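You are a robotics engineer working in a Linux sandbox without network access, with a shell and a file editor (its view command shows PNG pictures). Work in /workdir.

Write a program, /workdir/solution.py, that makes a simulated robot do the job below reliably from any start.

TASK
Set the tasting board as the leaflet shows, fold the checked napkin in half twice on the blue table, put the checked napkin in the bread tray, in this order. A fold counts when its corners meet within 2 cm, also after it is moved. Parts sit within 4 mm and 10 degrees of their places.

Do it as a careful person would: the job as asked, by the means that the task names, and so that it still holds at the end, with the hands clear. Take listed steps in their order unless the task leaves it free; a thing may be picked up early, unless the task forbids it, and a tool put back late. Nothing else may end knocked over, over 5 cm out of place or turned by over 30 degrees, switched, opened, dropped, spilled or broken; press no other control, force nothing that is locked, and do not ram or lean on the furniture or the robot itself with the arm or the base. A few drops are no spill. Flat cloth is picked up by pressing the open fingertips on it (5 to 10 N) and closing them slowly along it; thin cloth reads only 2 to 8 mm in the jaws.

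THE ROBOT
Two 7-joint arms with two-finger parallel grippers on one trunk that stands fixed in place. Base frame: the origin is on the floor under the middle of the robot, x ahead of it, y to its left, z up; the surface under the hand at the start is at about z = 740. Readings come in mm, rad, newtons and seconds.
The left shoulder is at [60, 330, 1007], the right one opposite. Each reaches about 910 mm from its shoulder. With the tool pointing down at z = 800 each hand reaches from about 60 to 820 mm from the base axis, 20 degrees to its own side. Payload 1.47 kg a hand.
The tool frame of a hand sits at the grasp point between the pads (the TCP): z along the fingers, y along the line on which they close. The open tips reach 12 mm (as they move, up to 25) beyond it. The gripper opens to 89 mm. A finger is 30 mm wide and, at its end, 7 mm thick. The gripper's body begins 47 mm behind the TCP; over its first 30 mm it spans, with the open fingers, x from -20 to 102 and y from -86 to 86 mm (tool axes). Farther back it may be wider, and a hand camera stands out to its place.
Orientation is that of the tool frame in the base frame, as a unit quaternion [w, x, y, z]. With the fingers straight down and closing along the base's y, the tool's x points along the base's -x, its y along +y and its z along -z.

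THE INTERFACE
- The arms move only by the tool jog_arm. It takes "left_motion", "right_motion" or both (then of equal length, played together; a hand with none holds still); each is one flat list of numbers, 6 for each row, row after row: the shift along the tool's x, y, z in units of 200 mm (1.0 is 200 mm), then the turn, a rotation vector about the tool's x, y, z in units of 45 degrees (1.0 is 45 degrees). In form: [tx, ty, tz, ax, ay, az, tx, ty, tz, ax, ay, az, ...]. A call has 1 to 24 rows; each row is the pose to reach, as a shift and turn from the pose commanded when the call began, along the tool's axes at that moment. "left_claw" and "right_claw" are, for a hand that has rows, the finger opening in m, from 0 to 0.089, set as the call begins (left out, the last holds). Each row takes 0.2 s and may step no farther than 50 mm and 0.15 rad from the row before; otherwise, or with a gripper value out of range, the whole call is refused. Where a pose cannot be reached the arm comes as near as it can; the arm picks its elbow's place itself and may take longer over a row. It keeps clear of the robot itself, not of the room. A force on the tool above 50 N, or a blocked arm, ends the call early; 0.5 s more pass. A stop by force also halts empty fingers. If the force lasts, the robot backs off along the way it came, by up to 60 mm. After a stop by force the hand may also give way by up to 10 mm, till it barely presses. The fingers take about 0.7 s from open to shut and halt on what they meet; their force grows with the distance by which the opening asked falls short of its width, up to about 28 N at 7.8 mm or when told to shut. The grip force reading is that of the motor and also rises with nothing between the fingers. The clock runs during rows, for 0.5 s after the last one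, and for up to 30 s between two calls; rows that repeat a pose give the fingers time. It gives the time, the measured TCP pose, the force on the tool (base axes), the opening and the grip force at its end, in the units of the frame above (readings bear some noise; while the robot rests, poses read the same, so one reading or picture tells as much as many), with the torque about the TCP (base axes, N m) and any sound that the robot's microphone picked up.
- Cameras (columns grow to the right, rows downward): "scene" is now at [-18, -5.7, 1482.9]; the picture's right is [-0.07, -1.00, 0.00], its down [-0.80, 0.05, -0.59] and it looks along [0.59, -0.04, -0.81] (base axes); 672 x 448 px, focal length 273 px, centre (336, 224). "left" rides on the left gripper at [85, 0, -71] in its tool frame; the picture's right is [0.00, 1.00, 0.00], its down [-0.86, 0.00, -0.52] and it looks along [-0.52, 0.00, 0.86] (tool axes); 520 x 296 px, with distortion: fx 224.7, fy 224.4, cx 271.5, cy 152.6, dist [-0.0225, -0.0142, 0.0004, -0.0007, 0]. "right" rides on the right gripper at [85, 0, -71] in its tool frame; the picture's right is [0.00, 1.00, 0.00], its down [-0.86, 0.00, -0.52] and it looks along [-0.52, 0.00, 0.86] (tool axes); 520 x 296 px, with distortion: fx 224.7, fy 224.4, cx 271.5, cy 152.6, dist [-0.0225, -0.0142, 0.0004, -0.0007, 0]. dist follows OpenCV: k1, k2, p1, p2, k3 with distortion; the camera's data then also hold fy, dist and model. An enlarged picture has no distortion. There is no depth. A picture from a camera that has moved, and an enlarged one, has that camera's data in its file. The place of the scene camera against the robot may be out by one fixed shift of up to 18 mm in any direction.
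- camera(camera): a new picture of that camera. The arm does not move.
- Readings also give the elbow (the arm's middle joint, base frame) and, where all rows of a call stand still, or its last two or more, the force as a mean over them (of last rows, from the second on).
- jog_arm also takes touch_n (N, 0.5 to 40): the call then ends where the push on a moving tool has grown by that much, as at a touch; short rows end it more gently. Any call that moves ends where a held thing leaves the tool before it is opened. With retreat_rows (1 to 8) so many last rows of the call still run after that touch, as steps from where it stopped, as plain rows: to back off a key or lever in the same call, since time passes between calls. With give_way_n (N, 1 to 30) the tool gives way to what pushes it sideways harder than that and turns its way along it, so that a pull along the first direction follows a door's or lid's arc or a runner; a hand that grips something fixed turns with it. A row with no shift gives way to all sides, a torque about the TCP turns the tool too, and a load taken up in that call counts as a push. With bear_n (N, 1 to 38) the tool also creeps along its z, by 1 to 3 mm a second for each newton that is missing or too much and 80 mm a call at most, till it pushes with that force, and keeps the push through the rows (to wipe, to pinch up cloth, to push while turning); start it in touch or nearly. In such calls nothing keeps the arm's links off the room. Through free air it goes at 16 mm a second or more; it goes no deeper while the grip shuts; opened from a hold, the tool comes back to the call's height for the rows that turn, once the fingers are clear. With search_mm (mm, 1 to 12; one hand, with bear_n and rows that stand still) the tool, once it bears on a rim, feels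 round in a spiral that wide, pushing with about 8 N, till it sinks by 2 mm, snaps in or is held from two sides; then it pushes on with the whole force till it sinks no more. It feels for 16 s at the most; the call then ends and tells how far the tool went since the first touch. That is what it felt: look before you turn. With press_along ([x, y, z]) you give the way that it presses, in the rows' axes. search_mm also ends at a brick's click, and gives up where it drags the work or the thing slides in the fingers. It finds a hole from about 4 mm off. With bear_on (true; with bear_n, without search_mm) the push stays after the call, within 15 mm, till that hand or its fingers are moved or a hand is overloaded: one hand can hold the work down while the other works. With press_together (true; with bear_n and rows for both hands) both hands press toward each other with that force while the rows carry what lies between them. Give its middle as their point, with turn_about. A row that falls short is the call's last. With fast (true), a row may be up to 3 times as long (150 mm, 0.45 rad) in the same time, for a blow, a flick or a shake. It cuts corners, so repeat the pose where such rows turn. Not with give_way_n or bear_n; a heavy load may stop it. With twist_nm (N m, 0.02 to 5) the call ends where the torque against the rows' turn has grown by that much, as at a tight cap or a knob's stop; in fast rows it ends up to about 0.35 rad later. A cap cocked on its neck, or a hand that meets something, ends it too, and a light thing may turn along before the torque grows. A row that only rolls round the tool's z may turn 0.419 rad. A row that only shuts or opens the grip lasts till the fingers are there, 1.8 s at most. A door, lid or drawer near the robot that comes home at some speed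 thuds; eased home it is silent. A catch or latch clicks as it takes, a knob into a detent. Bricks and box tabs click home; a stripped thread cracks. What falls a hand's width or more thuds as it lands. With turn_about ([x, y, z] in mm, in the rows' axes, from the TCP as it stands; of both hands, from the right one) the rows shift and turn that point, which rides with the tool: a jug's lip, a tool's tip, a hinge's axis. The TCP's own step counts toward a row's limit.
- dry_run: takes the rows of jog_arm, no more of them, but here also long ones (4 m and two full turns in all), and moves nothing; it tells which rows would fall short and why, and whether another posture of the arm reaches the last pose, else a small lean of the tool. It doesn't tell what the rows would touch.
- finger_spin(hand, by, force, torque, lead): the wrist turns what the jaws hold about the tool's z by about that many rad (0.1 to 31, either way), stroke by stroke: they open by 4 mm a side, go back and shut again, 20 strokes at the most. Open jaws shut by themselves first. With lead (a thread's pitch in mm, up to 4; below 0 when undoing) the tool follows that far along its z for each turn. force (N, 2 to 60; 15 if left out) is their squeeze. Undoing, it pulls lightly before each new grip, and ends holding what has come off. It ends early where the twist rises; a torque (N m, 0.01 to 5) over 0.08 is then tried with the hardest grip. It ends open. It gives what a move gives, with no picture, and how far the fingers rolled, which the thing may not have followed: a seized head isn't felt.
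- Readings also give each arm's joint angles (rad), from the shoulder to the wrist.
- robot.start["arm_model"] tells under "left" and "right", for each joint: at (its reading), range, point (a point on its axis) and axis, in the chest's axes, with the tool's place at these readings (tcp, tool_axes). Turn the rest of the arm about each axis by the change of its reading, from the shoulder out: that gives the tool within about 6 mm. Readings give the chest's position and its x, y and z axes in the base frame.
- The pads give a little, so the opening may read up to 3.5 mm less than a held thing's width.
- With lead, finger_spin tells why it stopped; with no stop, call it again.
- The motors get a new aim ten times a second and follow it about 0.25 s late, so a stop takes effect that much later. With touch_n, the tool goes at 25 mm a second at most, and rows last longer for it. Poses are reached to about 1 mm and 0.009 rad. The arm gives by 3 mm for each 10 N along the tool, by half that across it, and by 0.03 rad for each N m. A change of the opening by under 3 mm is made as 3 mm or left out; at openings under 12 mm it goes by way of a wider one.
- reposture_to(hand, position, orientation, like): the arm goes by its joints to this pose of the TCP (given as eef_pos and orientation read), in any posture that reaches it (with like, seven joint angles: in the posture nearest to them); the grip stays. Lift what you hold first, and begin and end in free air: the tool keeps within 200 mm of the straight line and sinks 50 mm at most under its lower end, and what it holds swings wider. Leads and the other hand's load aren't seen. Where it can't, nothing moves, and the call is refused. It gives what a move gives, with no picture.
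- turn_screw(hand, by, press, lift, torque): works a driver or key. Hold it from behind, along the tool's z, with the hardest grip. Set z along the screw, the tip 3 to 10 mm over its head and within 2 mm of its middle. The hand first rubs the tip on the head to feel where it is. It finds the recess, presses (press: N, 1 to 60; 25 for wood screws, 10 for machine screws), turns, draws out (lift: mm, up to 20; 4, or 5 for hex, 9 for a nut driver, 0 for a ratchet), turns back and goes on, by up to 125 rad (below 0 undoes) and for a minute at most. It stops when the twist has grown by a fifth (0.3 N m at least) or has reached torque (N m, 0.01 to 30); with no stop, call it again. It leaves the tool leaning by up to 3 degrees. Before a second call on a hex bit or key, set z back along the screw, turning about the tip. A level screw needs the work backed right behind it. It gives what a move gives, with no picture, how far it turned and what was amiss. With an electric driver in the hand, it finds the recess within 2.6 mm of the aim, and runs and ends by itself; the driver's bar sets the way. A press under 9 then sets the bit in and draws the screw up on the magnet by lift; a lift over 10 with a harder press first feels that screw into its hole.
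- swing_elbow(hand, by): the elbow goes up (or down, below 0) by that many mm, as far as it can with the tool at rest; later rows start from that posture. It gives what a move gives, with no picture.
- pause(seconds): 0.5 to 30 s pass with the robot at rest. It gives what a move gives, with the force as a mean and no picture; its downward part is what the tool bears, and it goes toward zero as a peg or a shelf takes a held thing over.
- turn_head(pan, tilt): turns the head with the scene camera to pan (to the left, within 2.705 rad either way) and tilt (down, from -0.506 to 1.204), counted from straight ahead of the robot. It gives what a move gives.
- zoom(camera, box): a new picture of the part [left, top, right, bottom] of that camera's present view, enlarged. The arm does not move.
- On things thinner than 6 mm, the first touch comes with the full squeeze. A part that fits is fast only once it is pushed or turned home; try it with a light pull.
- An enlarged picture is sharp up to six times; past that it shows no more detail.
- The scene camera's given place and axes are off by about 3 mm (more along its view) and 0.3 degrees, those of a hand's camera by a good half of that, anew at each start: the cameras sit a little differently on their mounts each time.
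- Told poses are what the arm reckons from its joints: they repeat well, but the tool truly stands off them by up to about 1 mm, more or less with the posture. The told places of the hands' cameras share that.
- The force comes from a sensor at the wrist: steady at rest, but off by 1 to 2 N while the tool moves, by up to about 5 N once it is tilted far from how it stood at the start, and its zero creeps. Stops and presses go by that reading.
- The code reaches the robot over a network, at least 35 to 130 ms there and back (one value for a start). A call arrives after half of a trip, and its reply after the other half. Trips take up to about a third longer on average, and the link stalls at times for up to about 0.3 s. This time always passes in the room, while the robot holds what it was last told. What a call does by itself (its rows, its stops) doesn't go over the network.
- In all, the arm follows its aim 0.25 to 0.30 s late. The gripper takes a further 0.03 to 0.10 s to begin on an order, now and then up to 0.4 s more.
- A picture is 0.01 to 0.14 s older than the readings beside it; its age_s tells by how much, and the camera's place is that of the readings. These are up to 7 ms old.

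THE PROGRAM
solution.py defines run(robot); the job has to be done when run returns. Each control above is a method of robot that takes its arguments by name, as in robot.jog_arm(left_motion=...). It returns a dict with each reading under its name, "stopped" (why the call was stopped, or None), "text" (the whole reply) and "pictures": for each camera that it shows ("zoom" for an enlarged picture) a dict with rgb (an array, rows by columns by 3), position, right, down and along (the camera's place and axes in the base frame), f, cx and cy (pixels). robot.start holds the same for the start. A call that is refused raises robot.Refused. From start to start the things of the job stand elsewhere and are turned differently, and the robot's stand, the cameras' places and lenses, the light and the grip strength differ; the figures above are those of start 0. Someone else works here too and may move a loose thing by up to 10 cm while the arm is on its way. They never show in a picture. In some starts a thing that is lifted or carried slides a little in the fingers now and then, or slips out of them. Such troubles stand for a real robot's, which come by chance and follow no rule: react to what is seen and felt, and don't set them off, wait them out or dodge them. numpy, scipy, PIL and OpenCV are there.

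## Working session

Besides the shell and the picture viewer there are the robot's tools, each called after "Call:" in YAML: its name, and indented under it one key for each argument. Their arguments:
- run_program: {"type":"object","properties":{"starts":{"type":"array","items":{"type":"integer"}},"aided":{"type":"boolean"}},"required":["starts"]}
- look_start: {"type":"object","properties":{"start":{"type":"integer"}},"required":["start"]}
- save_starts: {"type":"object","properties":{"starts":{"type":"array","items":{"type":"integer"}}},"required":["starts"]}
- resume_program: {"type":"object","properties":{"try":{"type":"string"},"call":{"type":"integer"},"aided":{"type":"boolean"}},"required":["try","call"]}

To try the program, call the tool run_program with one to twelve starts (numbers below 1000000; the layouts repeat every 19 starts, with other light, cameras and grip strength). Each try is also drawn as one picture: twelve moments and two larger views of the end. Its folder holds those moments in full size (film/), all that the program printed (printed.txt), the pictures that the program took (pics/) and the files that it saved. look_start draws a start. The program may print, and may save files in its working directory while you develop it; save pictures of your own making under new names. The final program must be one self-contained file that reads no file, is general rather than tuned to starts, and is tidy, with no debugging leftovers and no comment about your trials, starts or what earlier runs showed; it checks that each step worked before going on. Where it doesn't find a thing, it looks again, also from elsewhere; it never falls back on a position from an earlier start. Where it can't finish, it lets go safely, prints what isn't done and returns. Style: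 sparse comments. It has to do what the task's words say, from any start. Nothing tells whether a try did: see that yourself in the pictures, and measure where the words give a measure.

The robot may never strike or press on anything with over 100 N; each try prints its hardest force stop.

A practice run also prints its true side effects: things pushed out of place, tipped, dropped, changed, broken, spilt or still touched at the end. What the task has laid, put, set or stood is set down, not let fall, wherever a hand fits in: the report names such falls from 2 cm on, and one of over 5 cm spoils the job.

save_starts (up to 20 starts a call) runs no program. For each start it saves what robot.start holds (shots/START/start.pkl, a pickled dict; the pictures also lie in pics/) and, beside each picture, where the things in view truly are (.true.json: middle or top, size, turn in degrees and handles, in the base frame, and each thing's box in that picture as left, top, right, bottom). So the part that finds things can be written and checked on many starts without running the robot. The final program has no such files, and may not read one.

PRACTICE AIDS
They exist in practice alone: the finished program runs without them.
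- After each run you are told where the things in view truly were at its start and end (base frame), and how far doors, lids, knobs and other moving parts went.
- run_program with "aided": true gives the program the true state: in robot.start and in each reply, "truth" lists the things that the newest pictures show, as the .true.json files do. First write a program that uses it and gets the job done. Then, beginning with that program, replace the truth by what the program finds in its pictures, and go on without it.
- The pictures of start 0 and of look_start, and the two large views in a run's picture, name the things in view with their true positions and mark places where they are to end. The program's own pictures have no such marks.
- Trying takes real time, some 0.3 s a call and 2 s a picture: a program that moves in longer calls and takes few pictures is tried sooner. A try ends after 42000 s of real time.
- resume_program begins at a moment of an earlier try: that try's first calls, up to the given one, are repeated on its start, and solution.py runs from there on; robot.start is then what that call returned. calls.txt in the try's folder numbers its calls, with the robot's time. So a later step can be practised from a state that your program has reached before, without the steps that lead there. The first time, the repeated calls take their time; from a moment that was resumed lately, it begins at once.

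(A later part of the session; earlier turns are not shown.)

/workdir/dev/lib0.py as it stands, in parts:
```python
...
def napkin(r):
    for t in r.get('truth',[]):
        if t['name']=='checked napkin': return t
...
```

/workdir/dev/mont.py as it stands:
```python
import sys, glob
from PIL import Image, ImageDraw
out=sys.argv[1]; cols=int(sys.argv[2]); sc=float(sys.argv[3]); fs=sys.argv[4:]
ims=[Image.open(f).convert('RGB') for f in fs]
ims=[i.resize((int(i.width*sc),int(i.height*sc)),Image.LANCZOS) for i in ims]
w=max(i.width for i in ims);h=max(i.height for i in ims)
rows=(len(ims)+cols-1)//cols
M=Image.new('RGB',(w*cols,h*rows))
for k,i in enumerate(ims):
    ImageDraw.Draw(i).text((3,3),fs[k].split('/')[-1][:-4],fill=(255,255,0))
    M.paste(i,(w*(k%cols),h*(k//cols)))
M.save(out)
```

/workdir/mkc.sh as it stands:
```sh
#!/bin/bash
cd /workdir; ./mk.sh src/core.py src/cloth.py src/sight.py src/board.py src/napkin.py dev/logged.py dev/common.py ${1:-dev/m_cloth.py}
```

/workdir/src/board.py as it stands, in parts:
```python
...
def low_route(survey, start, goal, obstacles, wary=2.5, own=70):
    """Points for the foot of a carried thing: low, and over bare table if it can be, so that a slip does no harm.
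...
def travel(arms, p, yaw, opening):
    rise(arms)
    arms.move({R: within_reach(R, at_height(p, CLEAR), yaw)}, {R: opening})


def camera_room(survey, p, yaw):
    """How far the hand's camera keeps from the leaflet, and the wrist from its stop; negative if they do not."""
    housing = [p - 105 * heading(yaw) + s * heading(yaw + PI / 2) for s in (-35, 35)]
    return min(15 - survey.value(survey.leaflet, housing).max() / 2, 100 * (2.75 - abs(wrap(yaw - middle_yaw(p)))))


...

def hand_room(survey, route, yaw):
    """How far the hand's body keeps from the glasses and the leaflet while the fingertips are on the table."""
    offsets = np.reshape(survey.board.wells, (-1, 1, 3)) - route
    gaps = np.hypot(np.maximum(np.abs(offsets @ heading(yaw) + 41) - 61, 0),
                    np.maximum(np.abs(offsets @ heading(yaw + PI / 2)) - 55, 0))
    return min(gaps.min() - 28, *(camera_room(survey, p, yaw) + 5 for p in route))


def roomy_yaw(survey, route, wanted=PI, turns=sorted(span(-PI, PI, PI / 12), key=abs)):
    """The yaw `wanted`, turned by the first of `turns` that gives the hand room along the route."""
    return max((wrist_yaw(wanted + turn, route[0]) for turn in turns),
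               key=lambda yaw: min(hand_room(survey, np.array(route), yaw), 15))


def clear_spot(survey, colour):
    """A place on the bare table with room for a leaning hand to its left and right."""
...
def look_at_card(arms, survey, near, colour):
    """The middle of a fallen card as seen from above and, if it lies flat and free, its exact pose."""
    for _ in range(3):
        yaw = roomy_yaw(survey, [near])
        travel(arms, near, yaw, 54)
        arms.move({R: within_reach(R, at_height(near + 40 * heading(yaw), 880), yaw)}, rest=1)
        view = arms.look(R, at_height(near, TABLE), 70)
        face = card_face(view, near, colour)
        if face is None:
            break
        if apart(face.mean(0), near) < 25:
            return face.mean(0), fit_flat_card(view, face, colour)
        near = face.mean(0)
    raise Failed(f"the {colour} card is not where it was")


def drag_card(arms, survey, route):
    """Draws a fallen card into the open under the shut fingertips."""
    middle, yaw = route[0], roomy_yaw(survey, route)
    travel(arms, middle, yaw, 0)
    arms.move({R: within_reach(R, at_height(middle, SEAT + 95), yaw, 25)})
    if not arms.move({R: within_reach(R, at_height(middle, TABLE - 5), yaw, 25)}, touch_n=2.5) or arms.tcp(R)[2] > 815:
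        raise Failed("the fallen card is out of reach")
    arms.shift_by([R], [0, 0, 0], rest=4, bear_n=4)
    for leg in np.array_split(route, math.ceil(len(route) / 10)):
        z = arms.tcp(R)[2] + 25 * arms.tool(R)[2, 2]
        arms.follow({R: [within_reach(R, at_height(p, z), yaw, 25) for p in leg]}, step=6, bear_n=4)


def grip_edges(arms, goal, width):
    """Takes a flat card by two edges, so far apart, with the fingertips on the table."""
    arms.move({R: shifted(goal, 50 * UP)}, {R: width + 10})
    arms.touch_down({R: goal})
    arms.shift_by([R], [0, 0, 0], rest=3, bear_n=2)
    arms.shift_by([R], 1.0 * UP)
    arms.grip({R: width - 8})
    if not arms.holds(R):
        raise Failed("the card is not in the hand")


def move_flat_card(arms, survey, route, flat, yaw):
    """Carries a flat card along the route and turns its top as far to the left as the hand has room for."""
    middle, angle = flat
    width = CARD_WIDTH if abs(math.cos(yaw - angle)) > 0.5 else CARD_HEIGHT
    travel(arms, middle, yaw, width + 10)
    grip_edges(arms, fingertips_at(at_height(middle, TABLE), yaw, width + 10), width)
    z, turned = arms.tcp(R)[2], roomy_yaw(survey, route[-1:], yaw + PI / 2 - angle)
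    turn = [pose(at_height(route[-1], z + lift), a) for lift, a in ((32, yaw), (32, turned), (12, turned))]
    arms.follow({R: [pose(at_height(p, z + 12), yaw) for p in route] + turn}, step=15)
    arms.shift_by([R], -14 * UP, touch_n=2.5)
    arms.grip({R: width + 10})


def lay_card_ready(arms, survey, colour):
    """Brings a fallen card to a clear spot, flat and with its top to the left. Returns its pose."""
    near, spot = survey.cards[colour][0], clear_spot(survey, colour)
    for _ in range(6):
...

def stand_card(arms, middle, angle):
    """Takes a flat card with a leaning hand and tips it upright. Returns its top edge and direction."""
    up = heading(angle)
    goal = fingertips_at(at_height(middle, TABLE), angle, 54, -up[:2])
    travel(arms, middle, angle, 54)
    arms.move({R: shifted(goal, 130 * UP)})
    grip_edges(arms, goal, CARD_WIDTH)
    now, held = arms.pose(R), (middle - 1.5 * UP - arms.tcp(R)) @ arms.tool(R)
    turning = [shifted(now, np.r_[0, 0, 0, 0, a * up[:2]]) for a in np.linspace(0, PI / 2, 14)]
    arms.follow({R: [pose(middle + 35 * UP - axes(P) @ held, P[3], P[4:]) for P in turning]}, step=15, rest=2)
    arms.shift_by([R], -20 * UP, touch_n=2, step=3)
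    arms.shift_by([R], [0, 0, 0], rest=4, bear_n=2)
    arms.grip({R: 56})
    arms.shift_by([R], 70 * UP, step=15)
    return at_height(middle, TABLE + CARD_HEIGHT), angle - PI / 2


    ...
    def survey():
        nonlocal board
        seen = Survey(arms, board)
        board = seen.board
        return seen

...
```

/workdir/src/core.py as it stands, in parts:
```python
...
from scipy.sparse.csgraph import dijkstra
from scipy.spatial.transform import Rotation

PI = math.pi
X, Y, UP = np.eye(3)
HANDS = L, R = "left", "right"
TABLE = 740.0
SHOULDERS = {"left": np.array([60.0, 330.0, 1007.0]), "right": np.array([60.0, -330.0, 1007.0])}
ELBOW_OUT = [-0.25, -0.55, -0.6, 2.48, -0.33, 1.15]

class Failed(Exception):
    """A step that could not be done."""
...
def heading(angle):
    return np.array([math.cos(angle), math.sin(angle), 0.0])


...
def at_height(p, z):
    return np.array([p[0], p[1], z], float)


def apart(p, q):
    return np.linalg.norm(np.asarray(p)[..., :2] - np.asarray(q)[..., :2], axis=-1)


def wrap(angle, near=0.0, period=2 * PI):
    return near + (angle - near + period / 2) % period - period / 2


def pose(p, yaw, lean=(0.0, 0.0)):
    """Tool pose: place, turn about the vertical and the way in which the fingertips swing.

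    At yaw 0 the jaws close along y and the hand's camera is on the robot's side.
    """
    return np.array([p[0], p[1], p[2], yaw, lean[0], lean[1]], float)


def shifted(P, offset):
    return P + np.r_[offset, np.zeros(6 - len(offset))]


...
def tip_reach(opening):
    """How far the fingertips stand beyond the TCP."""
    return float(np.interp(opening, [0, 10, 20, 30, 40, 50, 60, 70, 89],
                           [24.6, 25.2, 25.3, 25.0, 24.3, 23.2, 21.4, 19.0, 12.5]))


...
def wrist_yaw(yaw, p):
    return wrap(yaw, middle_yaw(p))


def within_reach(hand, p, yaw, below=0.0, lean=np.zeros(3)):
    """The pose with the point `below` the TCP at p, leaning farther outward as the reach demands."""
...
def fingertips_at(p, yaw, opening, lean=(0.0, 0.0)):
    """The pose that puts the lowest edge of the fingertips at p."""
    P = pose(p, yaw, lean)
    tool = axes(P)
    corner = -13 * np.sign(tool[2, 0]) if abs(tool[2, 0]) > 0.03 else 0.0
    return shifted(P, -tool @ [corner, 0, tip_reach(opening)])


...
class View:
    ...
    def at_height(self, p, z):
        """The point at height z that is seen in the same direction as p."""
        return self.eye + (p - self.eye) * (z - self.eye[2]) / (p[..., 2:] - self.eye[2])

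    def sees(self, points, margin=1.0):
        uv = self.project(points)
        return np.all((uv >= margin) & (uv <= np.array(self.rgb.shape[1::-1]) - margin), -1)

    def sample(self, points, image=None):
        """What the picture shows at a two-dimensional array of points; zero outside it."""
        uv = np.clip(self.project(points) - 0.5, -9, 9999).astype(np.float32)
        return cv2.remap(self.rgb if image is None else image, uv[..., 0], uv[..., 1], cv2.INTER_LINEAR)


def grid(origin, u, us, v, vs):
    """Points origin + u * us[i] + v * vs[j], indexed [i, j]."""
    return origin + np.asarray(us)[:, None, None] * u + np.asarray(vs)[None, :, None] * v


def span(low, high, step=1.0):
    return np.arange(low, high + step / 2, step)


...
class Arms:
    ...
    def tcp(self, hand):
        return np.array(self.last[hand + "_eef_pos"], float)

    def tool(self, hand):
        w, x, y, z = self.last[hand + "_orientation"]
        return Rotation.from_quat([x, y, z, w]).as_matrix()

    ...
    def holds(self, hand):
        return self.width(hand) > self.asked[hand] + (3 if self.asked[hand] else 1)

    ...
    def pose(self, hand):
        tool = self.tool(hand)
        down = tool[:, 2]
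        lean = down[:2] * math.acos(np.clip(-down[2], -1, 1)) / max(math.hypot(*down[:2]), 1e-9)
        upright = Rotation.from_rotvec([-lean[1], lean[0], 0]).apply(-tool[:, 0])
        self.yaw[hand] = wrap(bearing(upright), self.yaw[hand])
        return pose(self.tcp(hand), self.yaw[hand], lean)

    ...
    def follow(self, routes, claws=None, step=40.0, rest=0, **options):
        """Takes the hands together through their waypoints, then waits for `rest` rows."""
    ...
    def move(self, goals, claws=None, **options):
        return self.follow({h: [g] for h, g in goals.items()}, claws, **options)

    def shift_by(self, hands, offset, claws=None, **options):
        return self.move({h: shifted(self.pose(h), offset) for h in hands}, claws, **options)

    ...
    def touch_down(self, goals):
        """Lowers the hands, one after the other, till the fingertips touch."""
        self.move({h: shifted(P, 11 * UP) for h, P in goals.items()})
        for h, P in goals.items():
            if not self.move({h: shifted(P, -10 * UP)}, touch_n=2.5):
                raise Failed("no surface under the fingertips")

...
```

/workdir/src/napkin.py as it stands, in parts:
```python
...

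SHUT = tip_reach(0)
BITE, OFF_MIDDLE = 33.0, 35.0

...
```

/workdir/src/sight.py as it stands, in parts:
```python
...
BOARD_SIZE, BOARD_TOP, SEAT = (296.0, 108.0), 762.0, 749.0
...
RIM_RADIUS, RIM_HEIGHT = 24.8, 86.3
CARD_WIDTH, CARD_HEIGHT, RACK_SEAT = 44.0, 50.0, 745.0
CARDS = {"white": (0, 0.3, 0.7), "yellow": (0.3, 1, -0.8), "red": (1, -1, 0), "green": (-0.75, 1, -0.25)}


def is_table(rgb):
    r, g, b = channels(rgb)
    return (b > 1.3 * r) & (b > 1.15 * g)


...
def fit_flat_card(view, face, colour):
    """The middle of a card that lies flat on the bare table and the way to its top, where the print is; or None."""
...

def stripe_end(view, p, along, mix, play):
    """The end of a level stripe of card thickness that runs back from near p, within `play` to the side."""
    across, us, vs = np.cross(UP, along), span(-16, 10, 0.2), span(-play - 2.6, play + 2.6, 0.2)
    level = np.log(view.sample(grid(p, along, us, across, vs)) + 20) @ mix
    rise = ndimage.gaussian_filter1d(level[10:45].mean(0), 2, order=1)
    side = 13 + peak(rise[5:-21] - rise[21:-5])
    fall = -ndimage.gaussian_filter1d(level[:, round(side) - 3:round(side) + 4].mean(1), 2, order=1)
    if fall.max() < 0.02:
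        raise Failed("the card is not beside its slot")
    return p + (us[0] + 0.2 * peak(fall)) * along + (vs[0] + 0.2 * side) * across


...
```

```bash
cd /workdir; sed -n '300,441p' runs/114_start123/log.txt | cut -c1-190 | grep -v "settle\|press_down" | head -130
```

```text
300 jog_ar grip<pick_card<place_card<set_board | r [269.4, -242.9, 803.1] F[1.1, 0.2, 0.3] w2.9
301 jog_ar place_card<set_board | r [269.1, -242.5, 821.7] F[0.1, 0.2, -0.2] w2.9
302 jog_ar carry_along<place_card<set_board | r [269.9, -241.3, 834.4] F[-0.1, 0.1, 0.4] w0.0 STOP stopped in row 11 (right hand): the held thing left the tool; the comm
303 jog_ar make_safe<set_board | l [260.1, 600.1, 960.1] F[0.4, 0.0, 0.4] w89.0
304 jog_ar grip<make_safe<set_board | r [269.9, -241.3, 834.4] F[-0.1, 0.0, 0.3] w24.0
305 jog_ar make_safe<set_board | r [269.8, -241.3, 914.7] F[0.1, 0.2, 0.2] w24.0
306 jog_ar park<__init__<survey<set_board | r [259.3, -601.3, 960.2] F[0.1, -0.3, 0.7] w24.0
307 zoom look<__init__<survey<set_board
308 zoom look<__init__<survey<set_board
309 zoom look<__init__<survey<set_board
310 zoom look<__init__<survey<set_board
311 jog_ar rise<travel<place_card<set_board | r [260.1, -600.2, 960.3] F[0.1, 0.1, 0.4] w24.0
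312 jog_ar travel<place_card<set_board | r [619.1, -250.9, 916.1] F[0.2, 0.0, 0.4] w20.8
313 jog_ar travel<place_card<set_board | r [634.8, -237.7, 914.4] F[0.0, 0.2, 0.5] w20.8
314 jog_ar look_at_slot<place_card<set_board | r [634.8, -237.7, 848.3] F[0.5, 0.3, 1.2] w20.8
315 jog_ar grip<look_at_slot<place_card<set_board | r [633.9, -238.0, 847.2] F[0.1, 0.2, 0.5] w20.8
316 zoom look<look_at_slot<place_card<set_board
317 jog_ar rise<travel<find_standing_card<pick_card | r [633.0, -237.8, 914.1] F[-0.2, 0.0, -0.2] w20.8
318 jog_ar travel<find_standing_card<pick_card<place_card | r [284.4, -250.6, 915.2] F[0.0, 0.1, 0.3] w20.8
319 jog_ar find_standing_card<pick_card<place_card<set_board | r [283.5, -249.8, 870.0] F[0.0, 0.0, 0.4] w20.8
320 zoom look<find_standing_card<pick_card<place_card
321 jog_ar rise<travel<look_at_card<lay_card_ready | r [283.7, -249.8, 915.1] F[0.1, 0.2, 0.2] w20.8
322 jog_ar travel<look_at_card<lay_card_ready<pick_card | r [284.2, -248.9, 915.1] F[0.1, 0.2, 0.1] w54.1
323 jog_ar look_at_card<lay_card_ready<pick_card<place_card | r [244.0, -249.6, 879.7] F[0.1, 0.2, 0.5] w54.1
324 zoom look<look_at_card<lay_card_ready<pick_card
325 jog_ar rise<travel<drag_card<lay_card_ready | r [243.5, -249.7, 915.3] F[0.1, 0.2, 0.2] w54.1
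326 jog_ar travel<drag_card<lay_card_ready<pick_card | r [293.6, -257.4, 914.8] F[0.0, 0.2, 0.3] w0.0
327 jog_ar drag_card<lay_card_ready<pick_card<place_card | r [293.2, -258.3, 869.5] F[-0.1, 0.0, 0.3] w0.0
328 jog_ar drag_card<lay_card_ready<pick_card<place_card | r [293.4, -257.4, 781.3] F[-0.1, 0.2, 2.5] w0.0 STOP stopped in row 3 (right hand): the force on the tool changed by as muc
329 jog_ar drag_card<lay_card_ready<pick_card<place_card | r [293.7, -257.3, 781.0] F[-0.6, 0.1, 4.1] w0.0
330 jog_ar drag_card<lay_card_ready<pick_card<place_card | r [344.7, -211.2, 764.7] F[-0.1, 0.1, 0.4] w0.0 STOP stopped in row 19 (right hand): the force on the tool passed its limit
331 jog_ar drag_card<lay_card_ready<pick_card<place_card | r [436.4, -276.9, 764.7] F[-0.6, 2.2, 4.6] w0.0
332 jog_ar drag_card<lay_card_ready<pick_card<place_card | r [459.7, -300.7, 764.7] F[-2.3, 1.2, 4.7] w0.0
333 jog_ar rise<travel<look_at_card<lay_card_ready | r [459.8, -300.1, 914.4] F[-0.1, 0.0, 0.5] w0.0
334 jog_ar travel<look_at_card<lay_card_ready<pick_card | r [460.4, -300.0, 914.6] F[0.1, 0.0, 0.2] w53.8
335 jog_ar look_at_card<lay_card_ready<pick_card<place_card | r [459.1, -259.4, 880.3] F[0.1, 0.1, 0.1] w53.8
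336 zoom look<look_at_card<lay_card_ready<pick_card
337 jog_ar make_safe<set_board | l [260.1, 600.2, 960.1] F[0.3, 0.1, -0.3] w89.0
338 jog_ar make_safe<set_board | r [459.2, -260.4, 914.8] F[-0.1, -0.1, 0.1] w53.8
339 jog_ar park<__init__<survey<set_board | r [275.8, -572.5, 956.4] F[-0.1, 0.0, 0.2] w53.8
340 jog_ar park<__init__<survey<set_board | r [260.3, -599.9, 959.8] F[0.1, 0.4, 0.3] w53.8
341 zoom look<__init__<survey<set_board
342 zoom look<__init__<survey<set_board
343 zoom look<__init__<survey<set_board
344 zoom look<__init__<survey<set_board
345 jog_ar rise<travel<place_card<set_board | r [260.5, -599.6, 959.9] F[0.1, 0.2, 0.2] w53.8
346 jog_ar travel<place_card<set_board | r [618.8, -251.8, 915.8] F[0.4, 0.1, 0.7] w21.8
347 jog_ar travel<place_card<set_board | r [635.0, -237.7, 915.0] F[0.2, 0.3, 0.5] w21.8
348 jog_ar look_at_slot<place_card<set_board | r [634.2, -237.2, 846.9] F[0.0, 0.1, 0.7] w21.8
349 jog_ar grip<look_at_slot<place_card<set_board | r [634.0, -237.1, 846.9] F[0.4, 0.3, 0.3] w21.8
350 zoom look<look_at_slot<place_card<set_board
351 jog_ar rise<travel<find_standing_card<pick_card | r [634.2, -237.0, 914.2] F[0.2, 0.2, -0.3] w21.8
352 jog_ar travel<find_standing_card<pick_card<place_card | r [285.4, -248.6, 914.9] F[0.4, 0.4, 0.2] w21.8
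353 jog_ar find_standing_card<pick_card<place_card<set_board | r [285.3, -248.0, 870.0] F[0.0, 0.3, 0.4] w21.8
354 zoom look<find_standing_card<pick_card<place_card
355 jog_ar rise<travel<look_at_card<lay_card_ready | r [285.6, -247.9, 915.7] F[0.1, 0.3, 0.5] w21.8
356 jog_ar travel<look_at_card<lay_card_ready<pick_card | r [285.9, -247.4, 914.9] F[0.2, 0.2, 0.3] w53.8
357 jog_ar look_at_card<lay_card_ready<pick_card<place_card | r [245.9, -248.3, 880.0] F[0.2, 0.1, 0.4] w53.8
358 zoom look<look_at_card<lay_card_ready<pick_card
359 jog_ar rise<travel<drag_card<lay_card_ready | r [245.3, -249.3, 914.7] F[0.2, 0.0, 0.3] w53.8
360 jog_ar travel<drag_card<lay_card_ready<pick_card | r [294.7, -256.0, 915.1] F[0.0, 0.3, 0.4] w0.0
361 jog_ar drag_card<lay_card_ready<pick_card<place_card | r [294.7, -257.3, 869.1] F[0.3, 0.0, 0.4] w0.0
362 jog_ar drag_card<lay_card_ready<pick_card<place_card | r [295.2, -257.6, 781.0] F[0.3, 0.4, 0.6] w0.0 STOP stopped in row 3 (right hand): the force on the tool changed by as muc
363 jog_ar drag_card<lay_card_ready<pick_card<place_card | r [295.5, -257.6, 780.6] F[-0.4, -0.2, 3.4] w0.0
364 jog_ar drag_card<lay_card_ready<pick_card<place_card | r [348.7, -208.9, 764.7] F[0.3, -0.1, 0.8] w0.0 STOP stopped in row 20 (right hand): the force on the tool passed its limit
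365 jog_ar drag_card<lay_card_ready<pick_card<place_card | r [354.6, -211.5, 764.7] F[0.2, 0.2, 0.4] w0.0 STOP stopped in row 3 (right hand): the force on the tool passed its limit 
366 jog_ar rise<travel<look_at_card<lay_card_ready | r [354.3, -211.5, 914.6] F[0.3, 0.1, 0.1] w0.0
367 jog_ar travel<look_at_card<lay_card_ready<pick_card | r [460.4, -299.8, 914.9] F[0.3, 0.2, 0.3] w54.1
368 jog_ar look_at_card<lay_card_ready<pick_card<place_card | r [459.9, -260.5, 880.5] F[0.3, 0.2, 0.6] w54.1
369 zoom look<look_at_card<lay_card_ready<pick_card
370 jog_ar make_safe<set_board | l [260.1, 600.1, 960.1] F[0.7, 0.3, -0.6] w89.0
371 jog_ar make_safe<set_board | r [460.0, -261.0, 914.1] F[0.3, 0.1, 0.5] w54.1
372 jog_ar park<__init__<survey<set_board | r [274.7, -571.8, 958.1] F[0.2, 0.4, 0.2] w54.1
373 jog_ar park<__init__<survey<set_board | r [260.4, -599.7, 959.8] F[0.5, 0.0, 0.3] w54.1
374 zoom look<__init__<survey<set_board
375 zoom look<__init__<survey<set_board
376 zoom look<__init__<survey<set_board
377 zoom look<__init__<survey<set_board
378 jog_ar rise<travel<place_card<set_board | r [260.2, -599.6, 959.8] F[0.4, 0.2, 0.5] w54.1
379 jog_ar travel<place_card<set_board | r [606.9, -266.5, 919.3] F[0.3, -0.1, 0.5] w22.1
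380 jog_ar travel<place_card<set_board | r [634.5, -237.2, 914.9] F[0.1, 0.1, 0.3] w22.1
381 jog_ar look_at_slot<place_card<set_board | r [634.3, -238.1, 847.1] F[0.1, 0.1, 0.1] w22.1
382 jog_ar grip<look_at_slot<place_card<set_board | r [634.3, -238.1, 847.0] F[0.2, 0.2, 0.4] w22.1
383 zoom look<look_at_slot<place_card<set_board
384 jog_ar rise<travel<find_standing_card<pick_card | r [633.4, -238.1, 914.6] F[0.3, 0.3, -0.4] w22.1
385 jog_ar travel<find_standing_card<pick_card<place_card | r [286.8, -244.5, 915.6] F[0.3, 0.1, 0.7] w22.1
386 jog_ar find_standing_card<pick_card<place_card<set_board | r [285.5, -246.1, 869.8] F[0.2, 0.1, 0.4] w22.1
387 zoom look<find_standing_card<pick_card<place_card
388 jog_ar rise<travel<look_at_card<lay_card_ready | r [284.9, -246.2, 915.2] F[0.4, 0.2, 0.2] w22.1
389 jog_ar travel<look_at_card<lay_card_ready<pick_card | r [285.8, -245.2, 915.3] F[0.1, 0.2, 0.3] w54.1
390 jog_ar look_at_card<lay_card_ready<pick_card<place_card | r [245.9, -246.5, 879.2] F[0.4, 0.1, 0.1] w54.1
391 zoom look<look_at_card<lay_card_ready<pick_card
392 jog_ar rise<travel<drag_card<lay_card_ready | r [246.1, -246.0, 915.5] F[0.1, -0.1, 0.0] w54.1
393 jog_ar travel<drag_card<lay_card_ready<pick_card | r [294.7, -254.3, 914.6] F[-0.1, 0.1, 0.3] w0.0
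394 jog_ar drag_card<lay_card_ready<pick_card<place_card | r [295.5, -254.5, 869.5] F[0.0, 0.4, 0.5] w0.0
395 jog_ar drag_card<lay_card_ready<pick_card<place_card | r [295.3, -254.1, 780.8] F[-0.2, 0.3, 2.8] w0.0 STOP stopped in row 3 (right hand): the force on the tool changed by as muc
396 jog_ar drag_card<lay_card_ready<pick_card<place_card | r [295.8, -254.0, 780.5] F[-0.1, 0.0, 3.8] w0.0
397 jog_ar drag_card<lay_card_ready<pick_card<place_card | r [379.6, -219.5, 764.3] F[-6.1, 0.9, 13.6] w0.0
398 jog_ar drag_card<lay_card_ready<pick_card<place_card | r [460.0, -300.9, 764.4] F[-1.9, 1.6, 4.3] w0.0
399 jog_ar rise<travel<look_at_card<lay_card_ready | r [459.5, -300.9, 914.4] F[-0.1, 0.1, 0.4] w0.0
400 jog_ar travel<look_at_card<lay_card_ready<pick_card | r [460.6, -299.7, 915.5] F[0.3, 0.3, 0.3] w54.1
401 jog_ar look_at_card<lay_card_ready<pick_card<place_card | r [459.6, -259.9, 879.7] F[0.4, 0.0, 0.4] w54.1
402 zoom look<look_at_card<lay_card_ready<pick_card
403 jog_ar make_safe<set_board | l [260.1, 600.1, 960.1] F[0.6, 0.2, -0.1] w89.0
404 jog_ar make_safe<set_board | r [459.8, -260.0, 914.8] F[0.1, 0.2, 0.3] w54.1
405 jog_ar park<__init__<survey<set_board | r [277.1, -573.0, 957.1] F[0.5, 0.4, 0.3] w54.1
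406 jog_ar park<__init__<survey<set_board | r [259.1, -600.0, 960.3] F[0.2, 0.1, 0.2] w54.1
407 zoom look<__init__<survey<set_board
408 zoom look<__init__<survey<set_board
409 zoom look<__init__<survey<set_board
410 zoom look<__init__<survey<set_board
411 jog_ar rise<travel<place_card<set_board | r [259.2, -599.7, 960.3] F[0.4, 0.2, 0.4] w54.1
412 jog_ar travel<place_card<set_board | r [620.4, -252.2, 913.8] F[0.2, 0.1, 0.4] w22.1
413 jog_ar travel<place_card<set_board | r [633.8, -237.1, 914.9] F[0.2, 0.1, 0.2] w22.1
414 jog_ar look_at_slot<place_card<set_board | r [634.7, -237.7, 847.3] F[0.3, 0.0, 0.5] w22.1
415 jog_ar grip<look_at_slot<place_card<set_board | r [634.4, -237.6, 847.4] F[0.2, 0.3, 0.3] w22.1
416 zoom look<look_at_slot<place_card<set_board
417 jog_ar rise<travel<find_standing_card<pick_card | r [634.3, -237.4, 915.0] F[0.1, 0.3, -0.3] w22.1
418 jog_ar travel<find_standing_card<pick_card<place_card | r [286.3, -244.8, 913.7] F[0.5, 0.3, 0.6] w22.1
419 jog_ar find_standing_card<pick_card<place_card<set_board | r [285.0, -245.3, 869.9] F[0.3, 0.2, 0.6] w22.1
420 zoom look<find_standing_card<pick_card<place_card
421 jog_ar rise<travel<look_at_card<lay_card_ready | r [285.1, -245.5, 915.7] F[0.2, -0.1, 0.1] w22.1
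422 jog_ar travel<look_at_card<lay_card_ready<pick_card | r [285.9, -245.7, 914.6] F[0.3, 0.0, 0.4] w54.1
423 jog_ar look_at_card<lay_card_ready<pick_card<place_card | r [245.6, -245.5, 879.8] F[0.3, 0.2, 0.6] w54.1
424 zoom look<look_at_card<lay_card_ready<pick_card
425 jog_ar rise<travel<drag_card<lay_card_ready | r [245.2, -245.7, 915.4] F[0.0, 0.1, 0.3] w54.1
426 jog_ar travel<drag_card<lay_card_ready<pick_card | r [294.4, -254.3, 914.6] F[0.2, 0.2, 0.6] w0.0
427 jog_ar drag_card<lay_card_ready<pick_card<place_card | r [295.1, -253.8, 869.5] F[0.5, 0.3, 1.1] w0.0
428 jog_ar drag_card<lay_card_ready<pick_card<place_card | r [294.6, -255.1, 781.1] F[-0.3, -0.1, 2.7] w0.0 STOP stopped in row 3 (right hand): the force on the tool changed by as muc
429 jog_ar drag_card<lay_card_ready<pick_card<place_card | r [295.5, -253.9, 780.6] F[-0.4, -0.3, 3.7] w0.0
```

```bash
cd /workdir && ls runs/114_start123 runs/114_start123/film; ls runs/114_start123/pics | grep png | tail -50 | tr '\n' ' '; cat dev/off.py
```

```text
runs/114_start123:
calls.txt
film
film.png
log.txt
pics
printed.txt
solution.py

runs/114_start123/film:
00_0s.png
01_23s.png
02_59s.png
03_87s.png
04_109s.png
05_153s.png
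06_193s.png
07_269s.png
08_343s.png
09_426s.png
10_592s.png
11_628s.png
256_right.png 263_zoom.png 275_zoom.png 278_zoom.png 279_zoom.png 280_zoom.png 281_zoom.png 287_zoom.png 289_zoom.png 303_right.png 311_zoom.png 322_zoom.png 324_zoom.png 325_zoom.png 326_zoom.png 327_zoom.png 332_zoom.png 334_zoom.png 348_zoom.png 349_zoom.png 350_zoom.png 351_zoom.png 357_zoom.png 361_zoom.png 366_zoom.png 379_zoom.png 384_zoom.png 385_zoom.png 386_zoom.png 387_zoom.png 393_zoom.png 398_zoom.png 402_zoom.png 414_zoom.png 419_zoom.png 420_zoom.png 421_zoom.png 422_zoom.png 428_zoom.png 433_zoom.png 437_zoom.png 449_zoom.png 454_zoom.png 455_zoom.png 456_zoom.png 457_zoom.png 463_zoom.png 468_zoom.png 472_zoom.png 483_zoom.png import sys,json,glob,math,numpy as np,cv2
sys.path.insert(0,'/workdir/dev')
def use(*fs):
    g=sys._getframe(1).f_globals
    for f in fs: exec(compile(open(f'/workdir/src/{f}.py').read(),f,'exec'),g)
    globals().update({k:v for k,v in g.items() if k[0]!='_'})
def pic(f):
    j=json.load(open(f[:-4]+'.json')); j['rgb']=cv2.imread(f)[...,::-1].copy(); return j
def zooms(run): return sorted(glob.glob(f'/workdir/runs/{run}/pics/*zoom.png'))
def view(f,cam,shift=0.0):
    v=View(pic(f),shift); v.rgb*=colour_gain(pic(f.rsplit('/',1)[0]+f'/000_{cam}.png')['rgb']); return v
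def show(ims,cols=None,name='m'):
    ims=[np.clip(i,0,255).astype(np.uint8) for i in ims]; ims=[np.dstack([i]*3) if i.ndim==2 else i for i in ims]
    cols=cols or len(ims); h=max(i.shape[0] for i in ims); w=max(i.shape[1] for i in ims); M=np.zeros((h*-(-len(ims)//cols),w*cols,3),np.uint8)
    for k,i in enumerate(ims): M[h*(k//cols):h*(k//cols)+i.shape[0],w*(k%cols):w*(k%cols)+i.shape[1]]=i
    cv2.imwrite(f'/workdir/pics/{name}.png',M[...,::-1])
MOUNT=np.array([[0,1,0],[-0.857,0,-0.516],[-0.516,0,0.857]])
def tool_of(v): 
    u,_,w=np.linalg.svd(v.axes.T@MOUNT); return u@w
def hand_view(f,shift):
    v=view(f,'right'); R=tool_of(v); tcp=v.eye-R@[85,0,-71]; v.eye=v.eye+R@shift; return v,tcp,R
def mosaics(run):
    Z=[f for f in zooms(run) if pic(f)['position'][2]>1400]; out=[]; i=0
    while i+3<len(Z):
        P=[pic(f) for f in Z[i:i+4]]
        if len({p['f'] for p in P})==1 and abs(P[0]['cx']-P[1]['cx']-672)<3:
            v=View(dict(P[0],rgb=np.vstack([np.hstack([P[0]['rgb'],P[1]['rgb']]),np.hstack([P[2]['rgb'],P[3]['rgb']])]))); v.rgb*=colour_gain(pic(f'/workdir/runs/{run}/pics/000_scene.png')['rgb']); v.name=Z[i][-12:-9]; out.append(v); i+=4
        else: i+=1
    return out
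class Fake:
    def __init__(s,v): s.v=v
    def park(s,*a,**k): pass
    def look(s,*a,**k): return s.v
```

```bash
cd /workdir && P=runs/114_start123/pics; python3 dev/mont.py pics/m.png 2 0.9 $P/357_zoom.png $P/361_zoom.png $P/366_zoom.png $P/472_zoom.png; grep -n "STOP" runs/114_start123/log.txt | grep -v "changed by" | cut -c1-170; sed -n '270,300p' runs/114_start123/log.txt | cut -c1-150; cat runs/114_start123/pics/000_scene.true.json 2>/dev/null | head -5; ls shots | head -30
```

```text
143:143 jog_ar carry_along<place_card<set_board | r [270.8, -307.1, 825.8] F[0.1, 0.2, -0.1] w0.0 STOP stopped in row 1 (right hand): the held thing left the tool; the co
302:302 jog_ar carry_along<place_card<set_board | r [269.9, -241.3, 834.4] F[-0.1, 0.1, 0.4] w0.0 STOP stopped in row 11 (right hand): the held thing left the tool; the c
330:330 jog_ar drag_card<lay_card_ready<pick_card<place_card | r [344.7, -211.2, 764.7] F[-0.1, 0.1, 0.4] w0.0 STOP stopped in row 19 (right hand): the force on the tool 
364:364 jog_ar drag_card<lay_card_ready<pick_card<place_card | r [348.7, -208.9, 764.7] F[0.3, -0.1, 0.8] w0.0 STOP stopped in row 20 (right hand): the force on the tool 
365:365 jog_ar drag_card<lay_card_ready<pick_card<place_card | r [354.6, -211.5, 764.7] F[0.2, 0.2, 0.4] w0.0 STOP stopped in row 3 (right hand): the force on the tool pa
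430:430 jog_ar drag_card<lay_card_ready<pick_card<place_card | r [346.8, -200.4, 764.5] F[0.1, 1.0, 1.7] w0.0 STOP stopped in row 19 (right hand): the force on the tool p
431:431 jog_ar drag_card<lay_card_ready<pick_card<place_card | r [352.0, -203.2, 764.4] F[0.3, 0.3, 0.3] w0.0 STOP stopped in row 3 (right hand): the force on the tool pa
270 jog_ar press_down<insert_card<place_card<set_board | r [635.8, -310.3, 820.4] F[0.0, 0.2, 0.4] w2.9 STOP stopped in row 5 (right hand): the force 
271 jog_ar press_down<insert_card<place_card<set_board | r [636.4, -310.6, 820.3] F[0.3, 0.1, 3.3] w2.9
272 zoom look<insert_card<place_card<set_board
273 jog_ar back_up<insert_card<place_card<set_board | r [635.7, -310.6, 821.0] F[0.0, 0.0, 0.2] w2.9
274 jog_ar settle<press_down<slot_in<insert_card | r [628.9, -307.1, 824.8] F[0.0, 0.0, 0.4] w2.9
275 jog_ar settle<press_down<slot_in<insert_card | r [627.7, -307.2, 823.7] F[0.1, 0.0, 0.0] w2.9
276 jog_ar settle<press_down<slot_in<insert_card | r [629.0, -307.1, 823.5] F[0.1, 0.2, 0.2] w2.9
277 jog_ar settle<press_down<slot_in<insert_card | r [628.9, -307.1, 823.5] F[0.1, 0.0, 0.3] w2.9
278 jog_ar press_down<slot_in<insert_card<place_card | r [628.9, -307.8, 807.3] F[0.1, 0.0, 0.5] w2.9 STOP stopped in row 6 (right hand): the force on
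279 jog_ar press_down<slot_in<insert_card<place_card | r [629.2, -307.7, 807.3] F[0.1, -0.1, 3.5] w2.9
280 jog_ar place_card<set_board | r [631.0, -308.0, 805.1] F[0.1, 0.1, 0.2] w12.8
281 jog_ar look_at_slot<place_card<set_board | r [629.6, -309.1, 846.3] F[-0.3, -0.1, 0.1] w12.8
282 jog_ar grip<look_at_slot<place_card<set_board | r [630.0, -309.1, 846.7] F[0.1, 0.2, 0.5] w22.1
283 zoom look<look_at_slot<place_card<set_board
284 jog_ar park<__init__<survey<set_board | r [259.0, -599.7, 958.4] F[0.2, 0.2, 0.5] w22.1
285 zoom look<__init__<survey<set_board
286 zoom look<__init__<survey<set_board
287 zoom look<__init__<survey<set_board
288 zoom look<__init__<survey<set_board
289 jog_ar rise<travel<find_standing_card<pick_card | r [259.0, -600.2, 958.4] F[0.1, 0.3, 0.4] w22.1
290 jog_ar travel<find_standing_card<pick_card<place_card | r [264.3, -242.1, 913.9] F[0.1, -0.1, 0.3] w22.1
291 jog_ar find_standing_card<pick_card<place_card<set_board | r [267.4, -241.4, 869.6] F[0.1, 0.0, 0.4] w22.1
292 zoom look<find_standing_card<pick_card<place_card
293 jog_ar find_standing_card<pick_card<place_card<set_board | r [270.3, -241.8, 845.3] F[0.3, 0.2, 0.2] w22.1
294 zoom look<find_standing_card<pick_card<place_card
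295 jog_ar settle<pick_card<place_card<set_board | r [268.8, -242.5, 831.0] F[0.2, 0.1, 0.6] w22.1
296 jog_ar settle<pick_card<place_card<set_board | r [270.1, -242.4, 830.8] F[-0.1, 0.2, 0.3] w22.1
297 jog_ar settle<pick_card<place_card<set_board | r [269.8, -241.3, 830.8] F[0.2, 0.0, 0.3] w22.1
298 jog_ar settle<pick_card<place_card<set_board | r [269.7, -241.3, 830.8] F[0.1, -0.1, 0.5] w22.1
299 jog_ar pick_card<place_card<set_board | r [269.1, -242.9, 803.1] F[0.2, -0.1, 0.4] w22.1
300 jog_ar grip<pick_card<place_card<set_board | r [269.4, -242.9, 803.1] F[1.1, 0.2, 0.3] w2.9
0
1
10
11
12
13
14
15
16
17
18
2
3
4
5
6
7
8
9
```

View /workdir/pics/m.png

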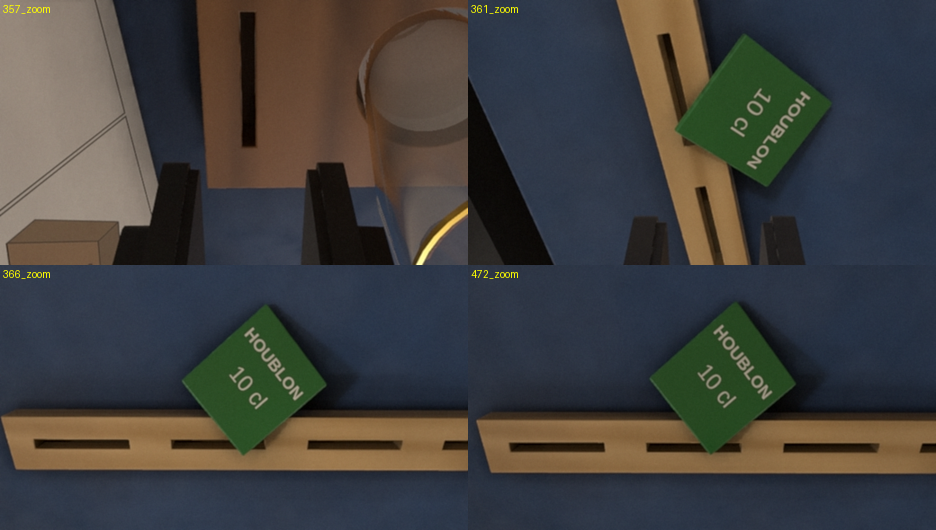

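```bash
cd /workdir && cp -r src src_bak12 && python3 - <<'E'
import re
b=open('src/board.py').read()
i=b.index('def hand_room'); j=b.index('def roomy_yaw')
b=b[:i]+'''def hand_room(survey, route, yaw, half_width=55):
    """How far the hand's body keeps from the glasses and the leaflet while the fingertips are on the table."""
    offsets = np.reshape(survey.board.wells, (-1, 1, 3)) - route
    gaps = np.hypot(np.maximum(np.abs(offsets @ heading(yaw) + 41) - 61, 0),
                    np.maximum(np.abs(offsets @ heading(yaw + PI / 2)) - half_width, 0))
    return min(gaps.min() - 28, *(camera_room(survey, p, yaw) + 5 for p in route))


'''+b[j:]
b=b.replace('''    """The middle of a fallen card as seen from above and, if it lies flat and free, its exact pose."""''','''    """A picture of a fallen card from above, and the points at which it shows the card."""''')
b=b.replace("            return face.mean(0), fit_flat_card(view, face, colour)\n","            return view, face\n")
i=b.index('def drag_card'); j=b.index('def stand_card')
b=b[:i]+'''def drag_card(arms, survey, route):
    """Draws a fallen card along the route under the shut fingertips, for as long as they stay on it."""
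    middle, yaw = route[0], roomy_yaw(survey, route)
    travel(arms, middle, yaw, 0)
    arms.move({R: within_reach(R, at_height(middle, SEAT + 95), yaw, SHUT)})
    touched = arms.move({R: within_reach(R, at_height(middle, TABLE - 5), yaw, SHUT)}, touch_n=2.5)
    if not touched or arms.tcp(R)[2] > TABLE + CARD_HEIGHT + SHUT:
        raise Failed("the fallen card is out of reach")
    for p in route:
        z = arms.tcp(R)[2] + SHUT * arms.tool(R)[2, 2]
        if z < TABLE + 1.2 or arms.move({R: within_reach(R, at_height(p, z), yaw, SHUT)}, step=4, rest=3, bear_n=4):
            return


def grip_edges(arms, goal, opening):
    """Takes a fallen card by its edges, with the fingertips on the table."""
    arms.move({R: shifted(goal, 50 * UP)}, {R: opening})
    arms.touch_down({R: goal})
    for gap in np.arange(opening, CARD_HEIGHT + 3, -8):
        arms.shift_by([R], [0, 0, 0], {R: gap}, rest=3, bear_n=2)
    arms.shift_by([R], 1.0 * UP)
    arms.grip({R: CARD_WIDTH - 8})
    if not arms.holds(R):
        raise Failed("the card is not in the hand")


def move_card(arms, route, opening, yaw, turned):
    """Takes a fallen card at `yaw`, carries it along the route and lays it down at the yaw `turned`."""
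    travel(arms, route[0], yaw, opening)
    grip_edges(arms, fingertips_at(at_height(route[0], TABLE), yaw, opening), opening)
    route = route + (arms.tcp(R)[2] - TABLE) * UP
    turn = [pose(route[-1] + lift * UP, a) for lift, a in ((18, yaw), (18, turned), (0, turned)) if turned != yaw]
    arms.follow({R: [pose(p, yaw) for p in route] + turn}, step=15)
    arms.shift_by([R], (TABLE + 18 - arms.tcp(R)[2]) * UP, touch_n=2.5)
    arms.grip({R: opening})


def lay_card_ready(arms, survey, colour):
    """Brings a fallen card to a clear spot, flat and with its top to the left. Returns its pose."""
    def way_from(p):
        return low_route(survey, p, spot, obstacles, wary=30)

    near, spot = survey.cards[colour][0], clear_spot(survey, colour)
    obstacles = [(well, 90, SEAT + 90) for well in survey.board.wells] + [(p, 44, BOARD_TOP) for p in survey.rack]
    obstacles += [(top, 55, top[2]) for other, (top, _) in survey.cards.items() if other != colour]
    for _ in range(7):
        view, face = look_at_card(arms, survey, near, colour)
        flat = fit_flat_card(view, face, colour)
        if flat and apart(flat[0], spot) < 15 and abs(wrap(flat[1] - PI / 2)) < 0.15:
            return flat
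        route = way_from(flat[0] if flat else face.mean(0))
        yaw = flat and roomy_yaw(survey, route, flat[1], (0, PI, PI / 2, -PI / 2))
        grips = ((p, wrist_yaw(a, p)) for p, a in wide_grips(view, face))
        grip = next(((p, a) for p, a in grips if hand_room(survey, np.vstack([p, route]), a, 86) > 8), None)
        if flat and hand_room(survey, route, yaw) > 12:
            width = CARD_WIDTH if abs(math.cos(yaw - flat[1])) > 0.5 else CARD_HEIGHT
            move_card(arms, route, width + 10, yaw, roomy_yaw(survey, route[-1:], yaw + PI / 2 - flat[1]))
        elif grip:
            move_card(arms, way_from(grip[0]), WIDE, grip[1], grip[1])
        else:
            drag_card(arms, survey, route)
        near = arms.tcp(R)
    raise Failed(f"the {colour} card cannot be laid flat")


'''+b[j:]
b=b.replace("    grip_edges(arms, goal, CARD_WIDTH)\n","    grip_edges(arms, goal, 54)\n")
open('src/board.py','w').write(b)

s=open('src/sight.py').read()
s=s.replace('''def stripe_end(''','''def wide_grips(view, face):
    """Places and yaws at which wide open jaws close on a fallen card and on nothing else, the best first."""
    middle = face.mean(0)
    points = grid(middle, X, span(-70, 70), Y, span(-70, 70))
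    other = ~is_table(view.sample(points)) & view.sees(points) & (KDTree(face).query(points)[0] > 3)
    other, grips = points[ndimage.binary_opening(other, iterations=2)], []
    for yaw, offset in itertools.product(np.arange(0, 2 * PI, PI / 36), span(-15, 15, 2.5)):
        p = middle + offset * heading(yaw)
        gaps = np.abs((other - p) @ np.c_[heading(yaw), heading(yaw + PI / 2)]) - [15, WIDE / 2 + 10]
        room = gaps.max(1).min(initial=6)
        if room > 3:
            grips.append((abs(offset) - 2 * room, p, yaw))
    return [grip[1:] for grip in sorted(grips, key=lambda grip: grip[0])]


def stripe_end(''')
s=s.replace("CARD_WIDTH, CARD_HEIGHT, RACK_SEAT = 44.0, 50.0, 745.0\n","CARD_WIDTH, CARD_HEIGHT, RACK_SEAT = 44.0, 50.0, 745.0\nWIDE = 78.0\n")
open('src/sight.py','w').write(s)
c=open('src/core.py').read()
c=c.replace("from scipy.spatial.transform","from scipy.spatial import KDTree\nfrom scipy.spatial.transform")
c=c.replace("TABLE = 740.0\n","TABLE = 740.0\nSHUT = 24.6  # the shut fingertips beyond the TCP\n").replace("[24.6, 25.2,","[SHUT, 25.2,")
open('src/core.py','w').write(c)
n=open('src/napkin.py').read().replace("SHUT = tip_reach(0)\n","")
open('src/napkin.py','w').write(n)
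E
cat dev/common.py dev/m_board.py dev/resumed.py 2>/dev/null; ls dev; cat mk.sh mkc.sh
```

```text
def variant(n):
    import os
    k=0
    while True:
        try: os.close(os.open(f'/tmp/variant_{k}',os.O_CREAT|os.O_EXCL)); return k%n
        except FileExistsError: k+=1
def truth(robot,name):
    for t in robot.camera(camera='scene')['truth']:
        if t['name']==name: return t
def corners(robot): return np.array(truth(robot,'checked napkin')['own_corners'],float)
def report(robot,tag,d,c):
    C=corners(robot); m=C.mean(0); I=lambda v:np.round(v).astype(int).tolist()
    print(tag,'d',I((C-m)@d),'c',I((C-m)@c),'z',I(C[:,2]-741),'SPREAD',round(max(np.linalg.norm(p-q) for p in C for q in C))); return C
def local(robot,tag,S,d,c):
    C=corners(robot)-S; print(tag,[[int(round(p@d+180)),int(round(p@c+90)),int(p[2])] for p in C]); return C
def tips(p,yaw,lean=(0,0),opening=0):
    P=pose(p,yaw,lean); return shifted(P,-axes(P)[:,2]*tip_reach(opening))
class Resumed:
    def __init__(s, robot):
        s.r = robot; pics = {c: robot.camera(camera=c)['pictures'][c] for c in ('scene', 'left', 'right')}
        s.start = dict(robot.pause(seconds=0.5), pictures=pics)
    def __getattr__(s, k): return getattr(s.r, k)


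_pd = press_down
def press_down(arms, goal, depth, below):
    m, c = _pd(arms, goal, depth, below)
    print(f'[{m:.1f} {c[0]:.0f},{c[1]:.0f}]' if abs(m) > 2 else '.', end=''); return m, c
_rh = rim_in_hand
def rim_in_hand(arms, view, e):
    r = _rh(arms, view, e)
    if np.abs(r - e).max() > 2.5: print('rim', (r - e).round(1), end='')
    return r
COUNTS=[]
_rb = refit_board
def refit_board(arms, view, board, wells, slots):
    r=_rb(arms, view, board, wells, slots)
    if r is None: print('nofit', end=' ')
    return r
_ff=fit_flat_card
def fit_flat_card(v,f,c):
    r=_ff(v,f,c); print('face',f.mean(0)[:2].round(),len(f),r and round(math.degrees(r[1]))); return r
_se=Survey.search
def search(self,arms,found):
    if not found(): print('SEARCH',end=' ')
    return _se(self,arms,found)
Survey.search=search
def run(robot):
    arms = Arms(Logged(robot))
    try:
        arms.calibrate_hand(R); arms.park(['left'])
        set_board(arms); arms.park([R]); print('DONE')
    except (Failed, robot.Refused) as e: print('FAILED', e)


class Resumed:
    def __init__(s, robot):
        s.r = robot; pics = {c: robot.camera(camera=c)['pictures'][c] for c in ('scene', 'left', 'right')}
        s.start = dict(robot.pause(seconds=0.5), pictures=pics)
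    def __getattr__(s, k): return getattr(s.r, k)
def variant(n):
    import os
    k=0
    while True:
        try: os.close(os.open(f'/tmp/variant_{k}',os.O_CREAT|os.O_EXCL)); return k%n
        except FileExistsError: k+=1
b1.py
b2.py
common.py
dev_sum.py
e1.py
e10.py
e11.py
e12.py
e13.py
e14.py
e2.py
e3.py
e4.py
e5.py
e6.py
e7.py
e8.py
e9.py
f1.py
f2.py
f3.py
f4.py
ik.py
lay.py
lib0.py
lib1.py
lib2.py
logged.py
m_all.py
m_board.py
m_carry.py
m_carry2.py
m_carry3.py
m_carry4.py
m_cloth.py
m_flat.py
m_flat2.py
m_kin.py
m_log.py
m_nudge.py
m_park.py
m_peek.py
m_peek2.py
m_scan.py
m_seat.py
m_slip.py
m_tow.py
mont.py
off.py
old
resumed.py
t10.py
t11.py
t3.py
t4.py
t5.py
t6.py
t7.py
t8.py
t9.py
t_cal.py
t_sight.py
t_sight2.py
top.py
tops.py
viz.py
zs.py
#!/bin/bash
cd /workdir; cat "$@" > solution.py; rm -f /tmp/variant_*; python3 -m py_compile solution.py
#!/bin/bash
cd /workdir; ./mk.sh src/core.py src/cloth.py src/sight.py src/board.py src/napkin.py dev/logged.py dev/common.py ${1:-dev/m_cloth.py}
```

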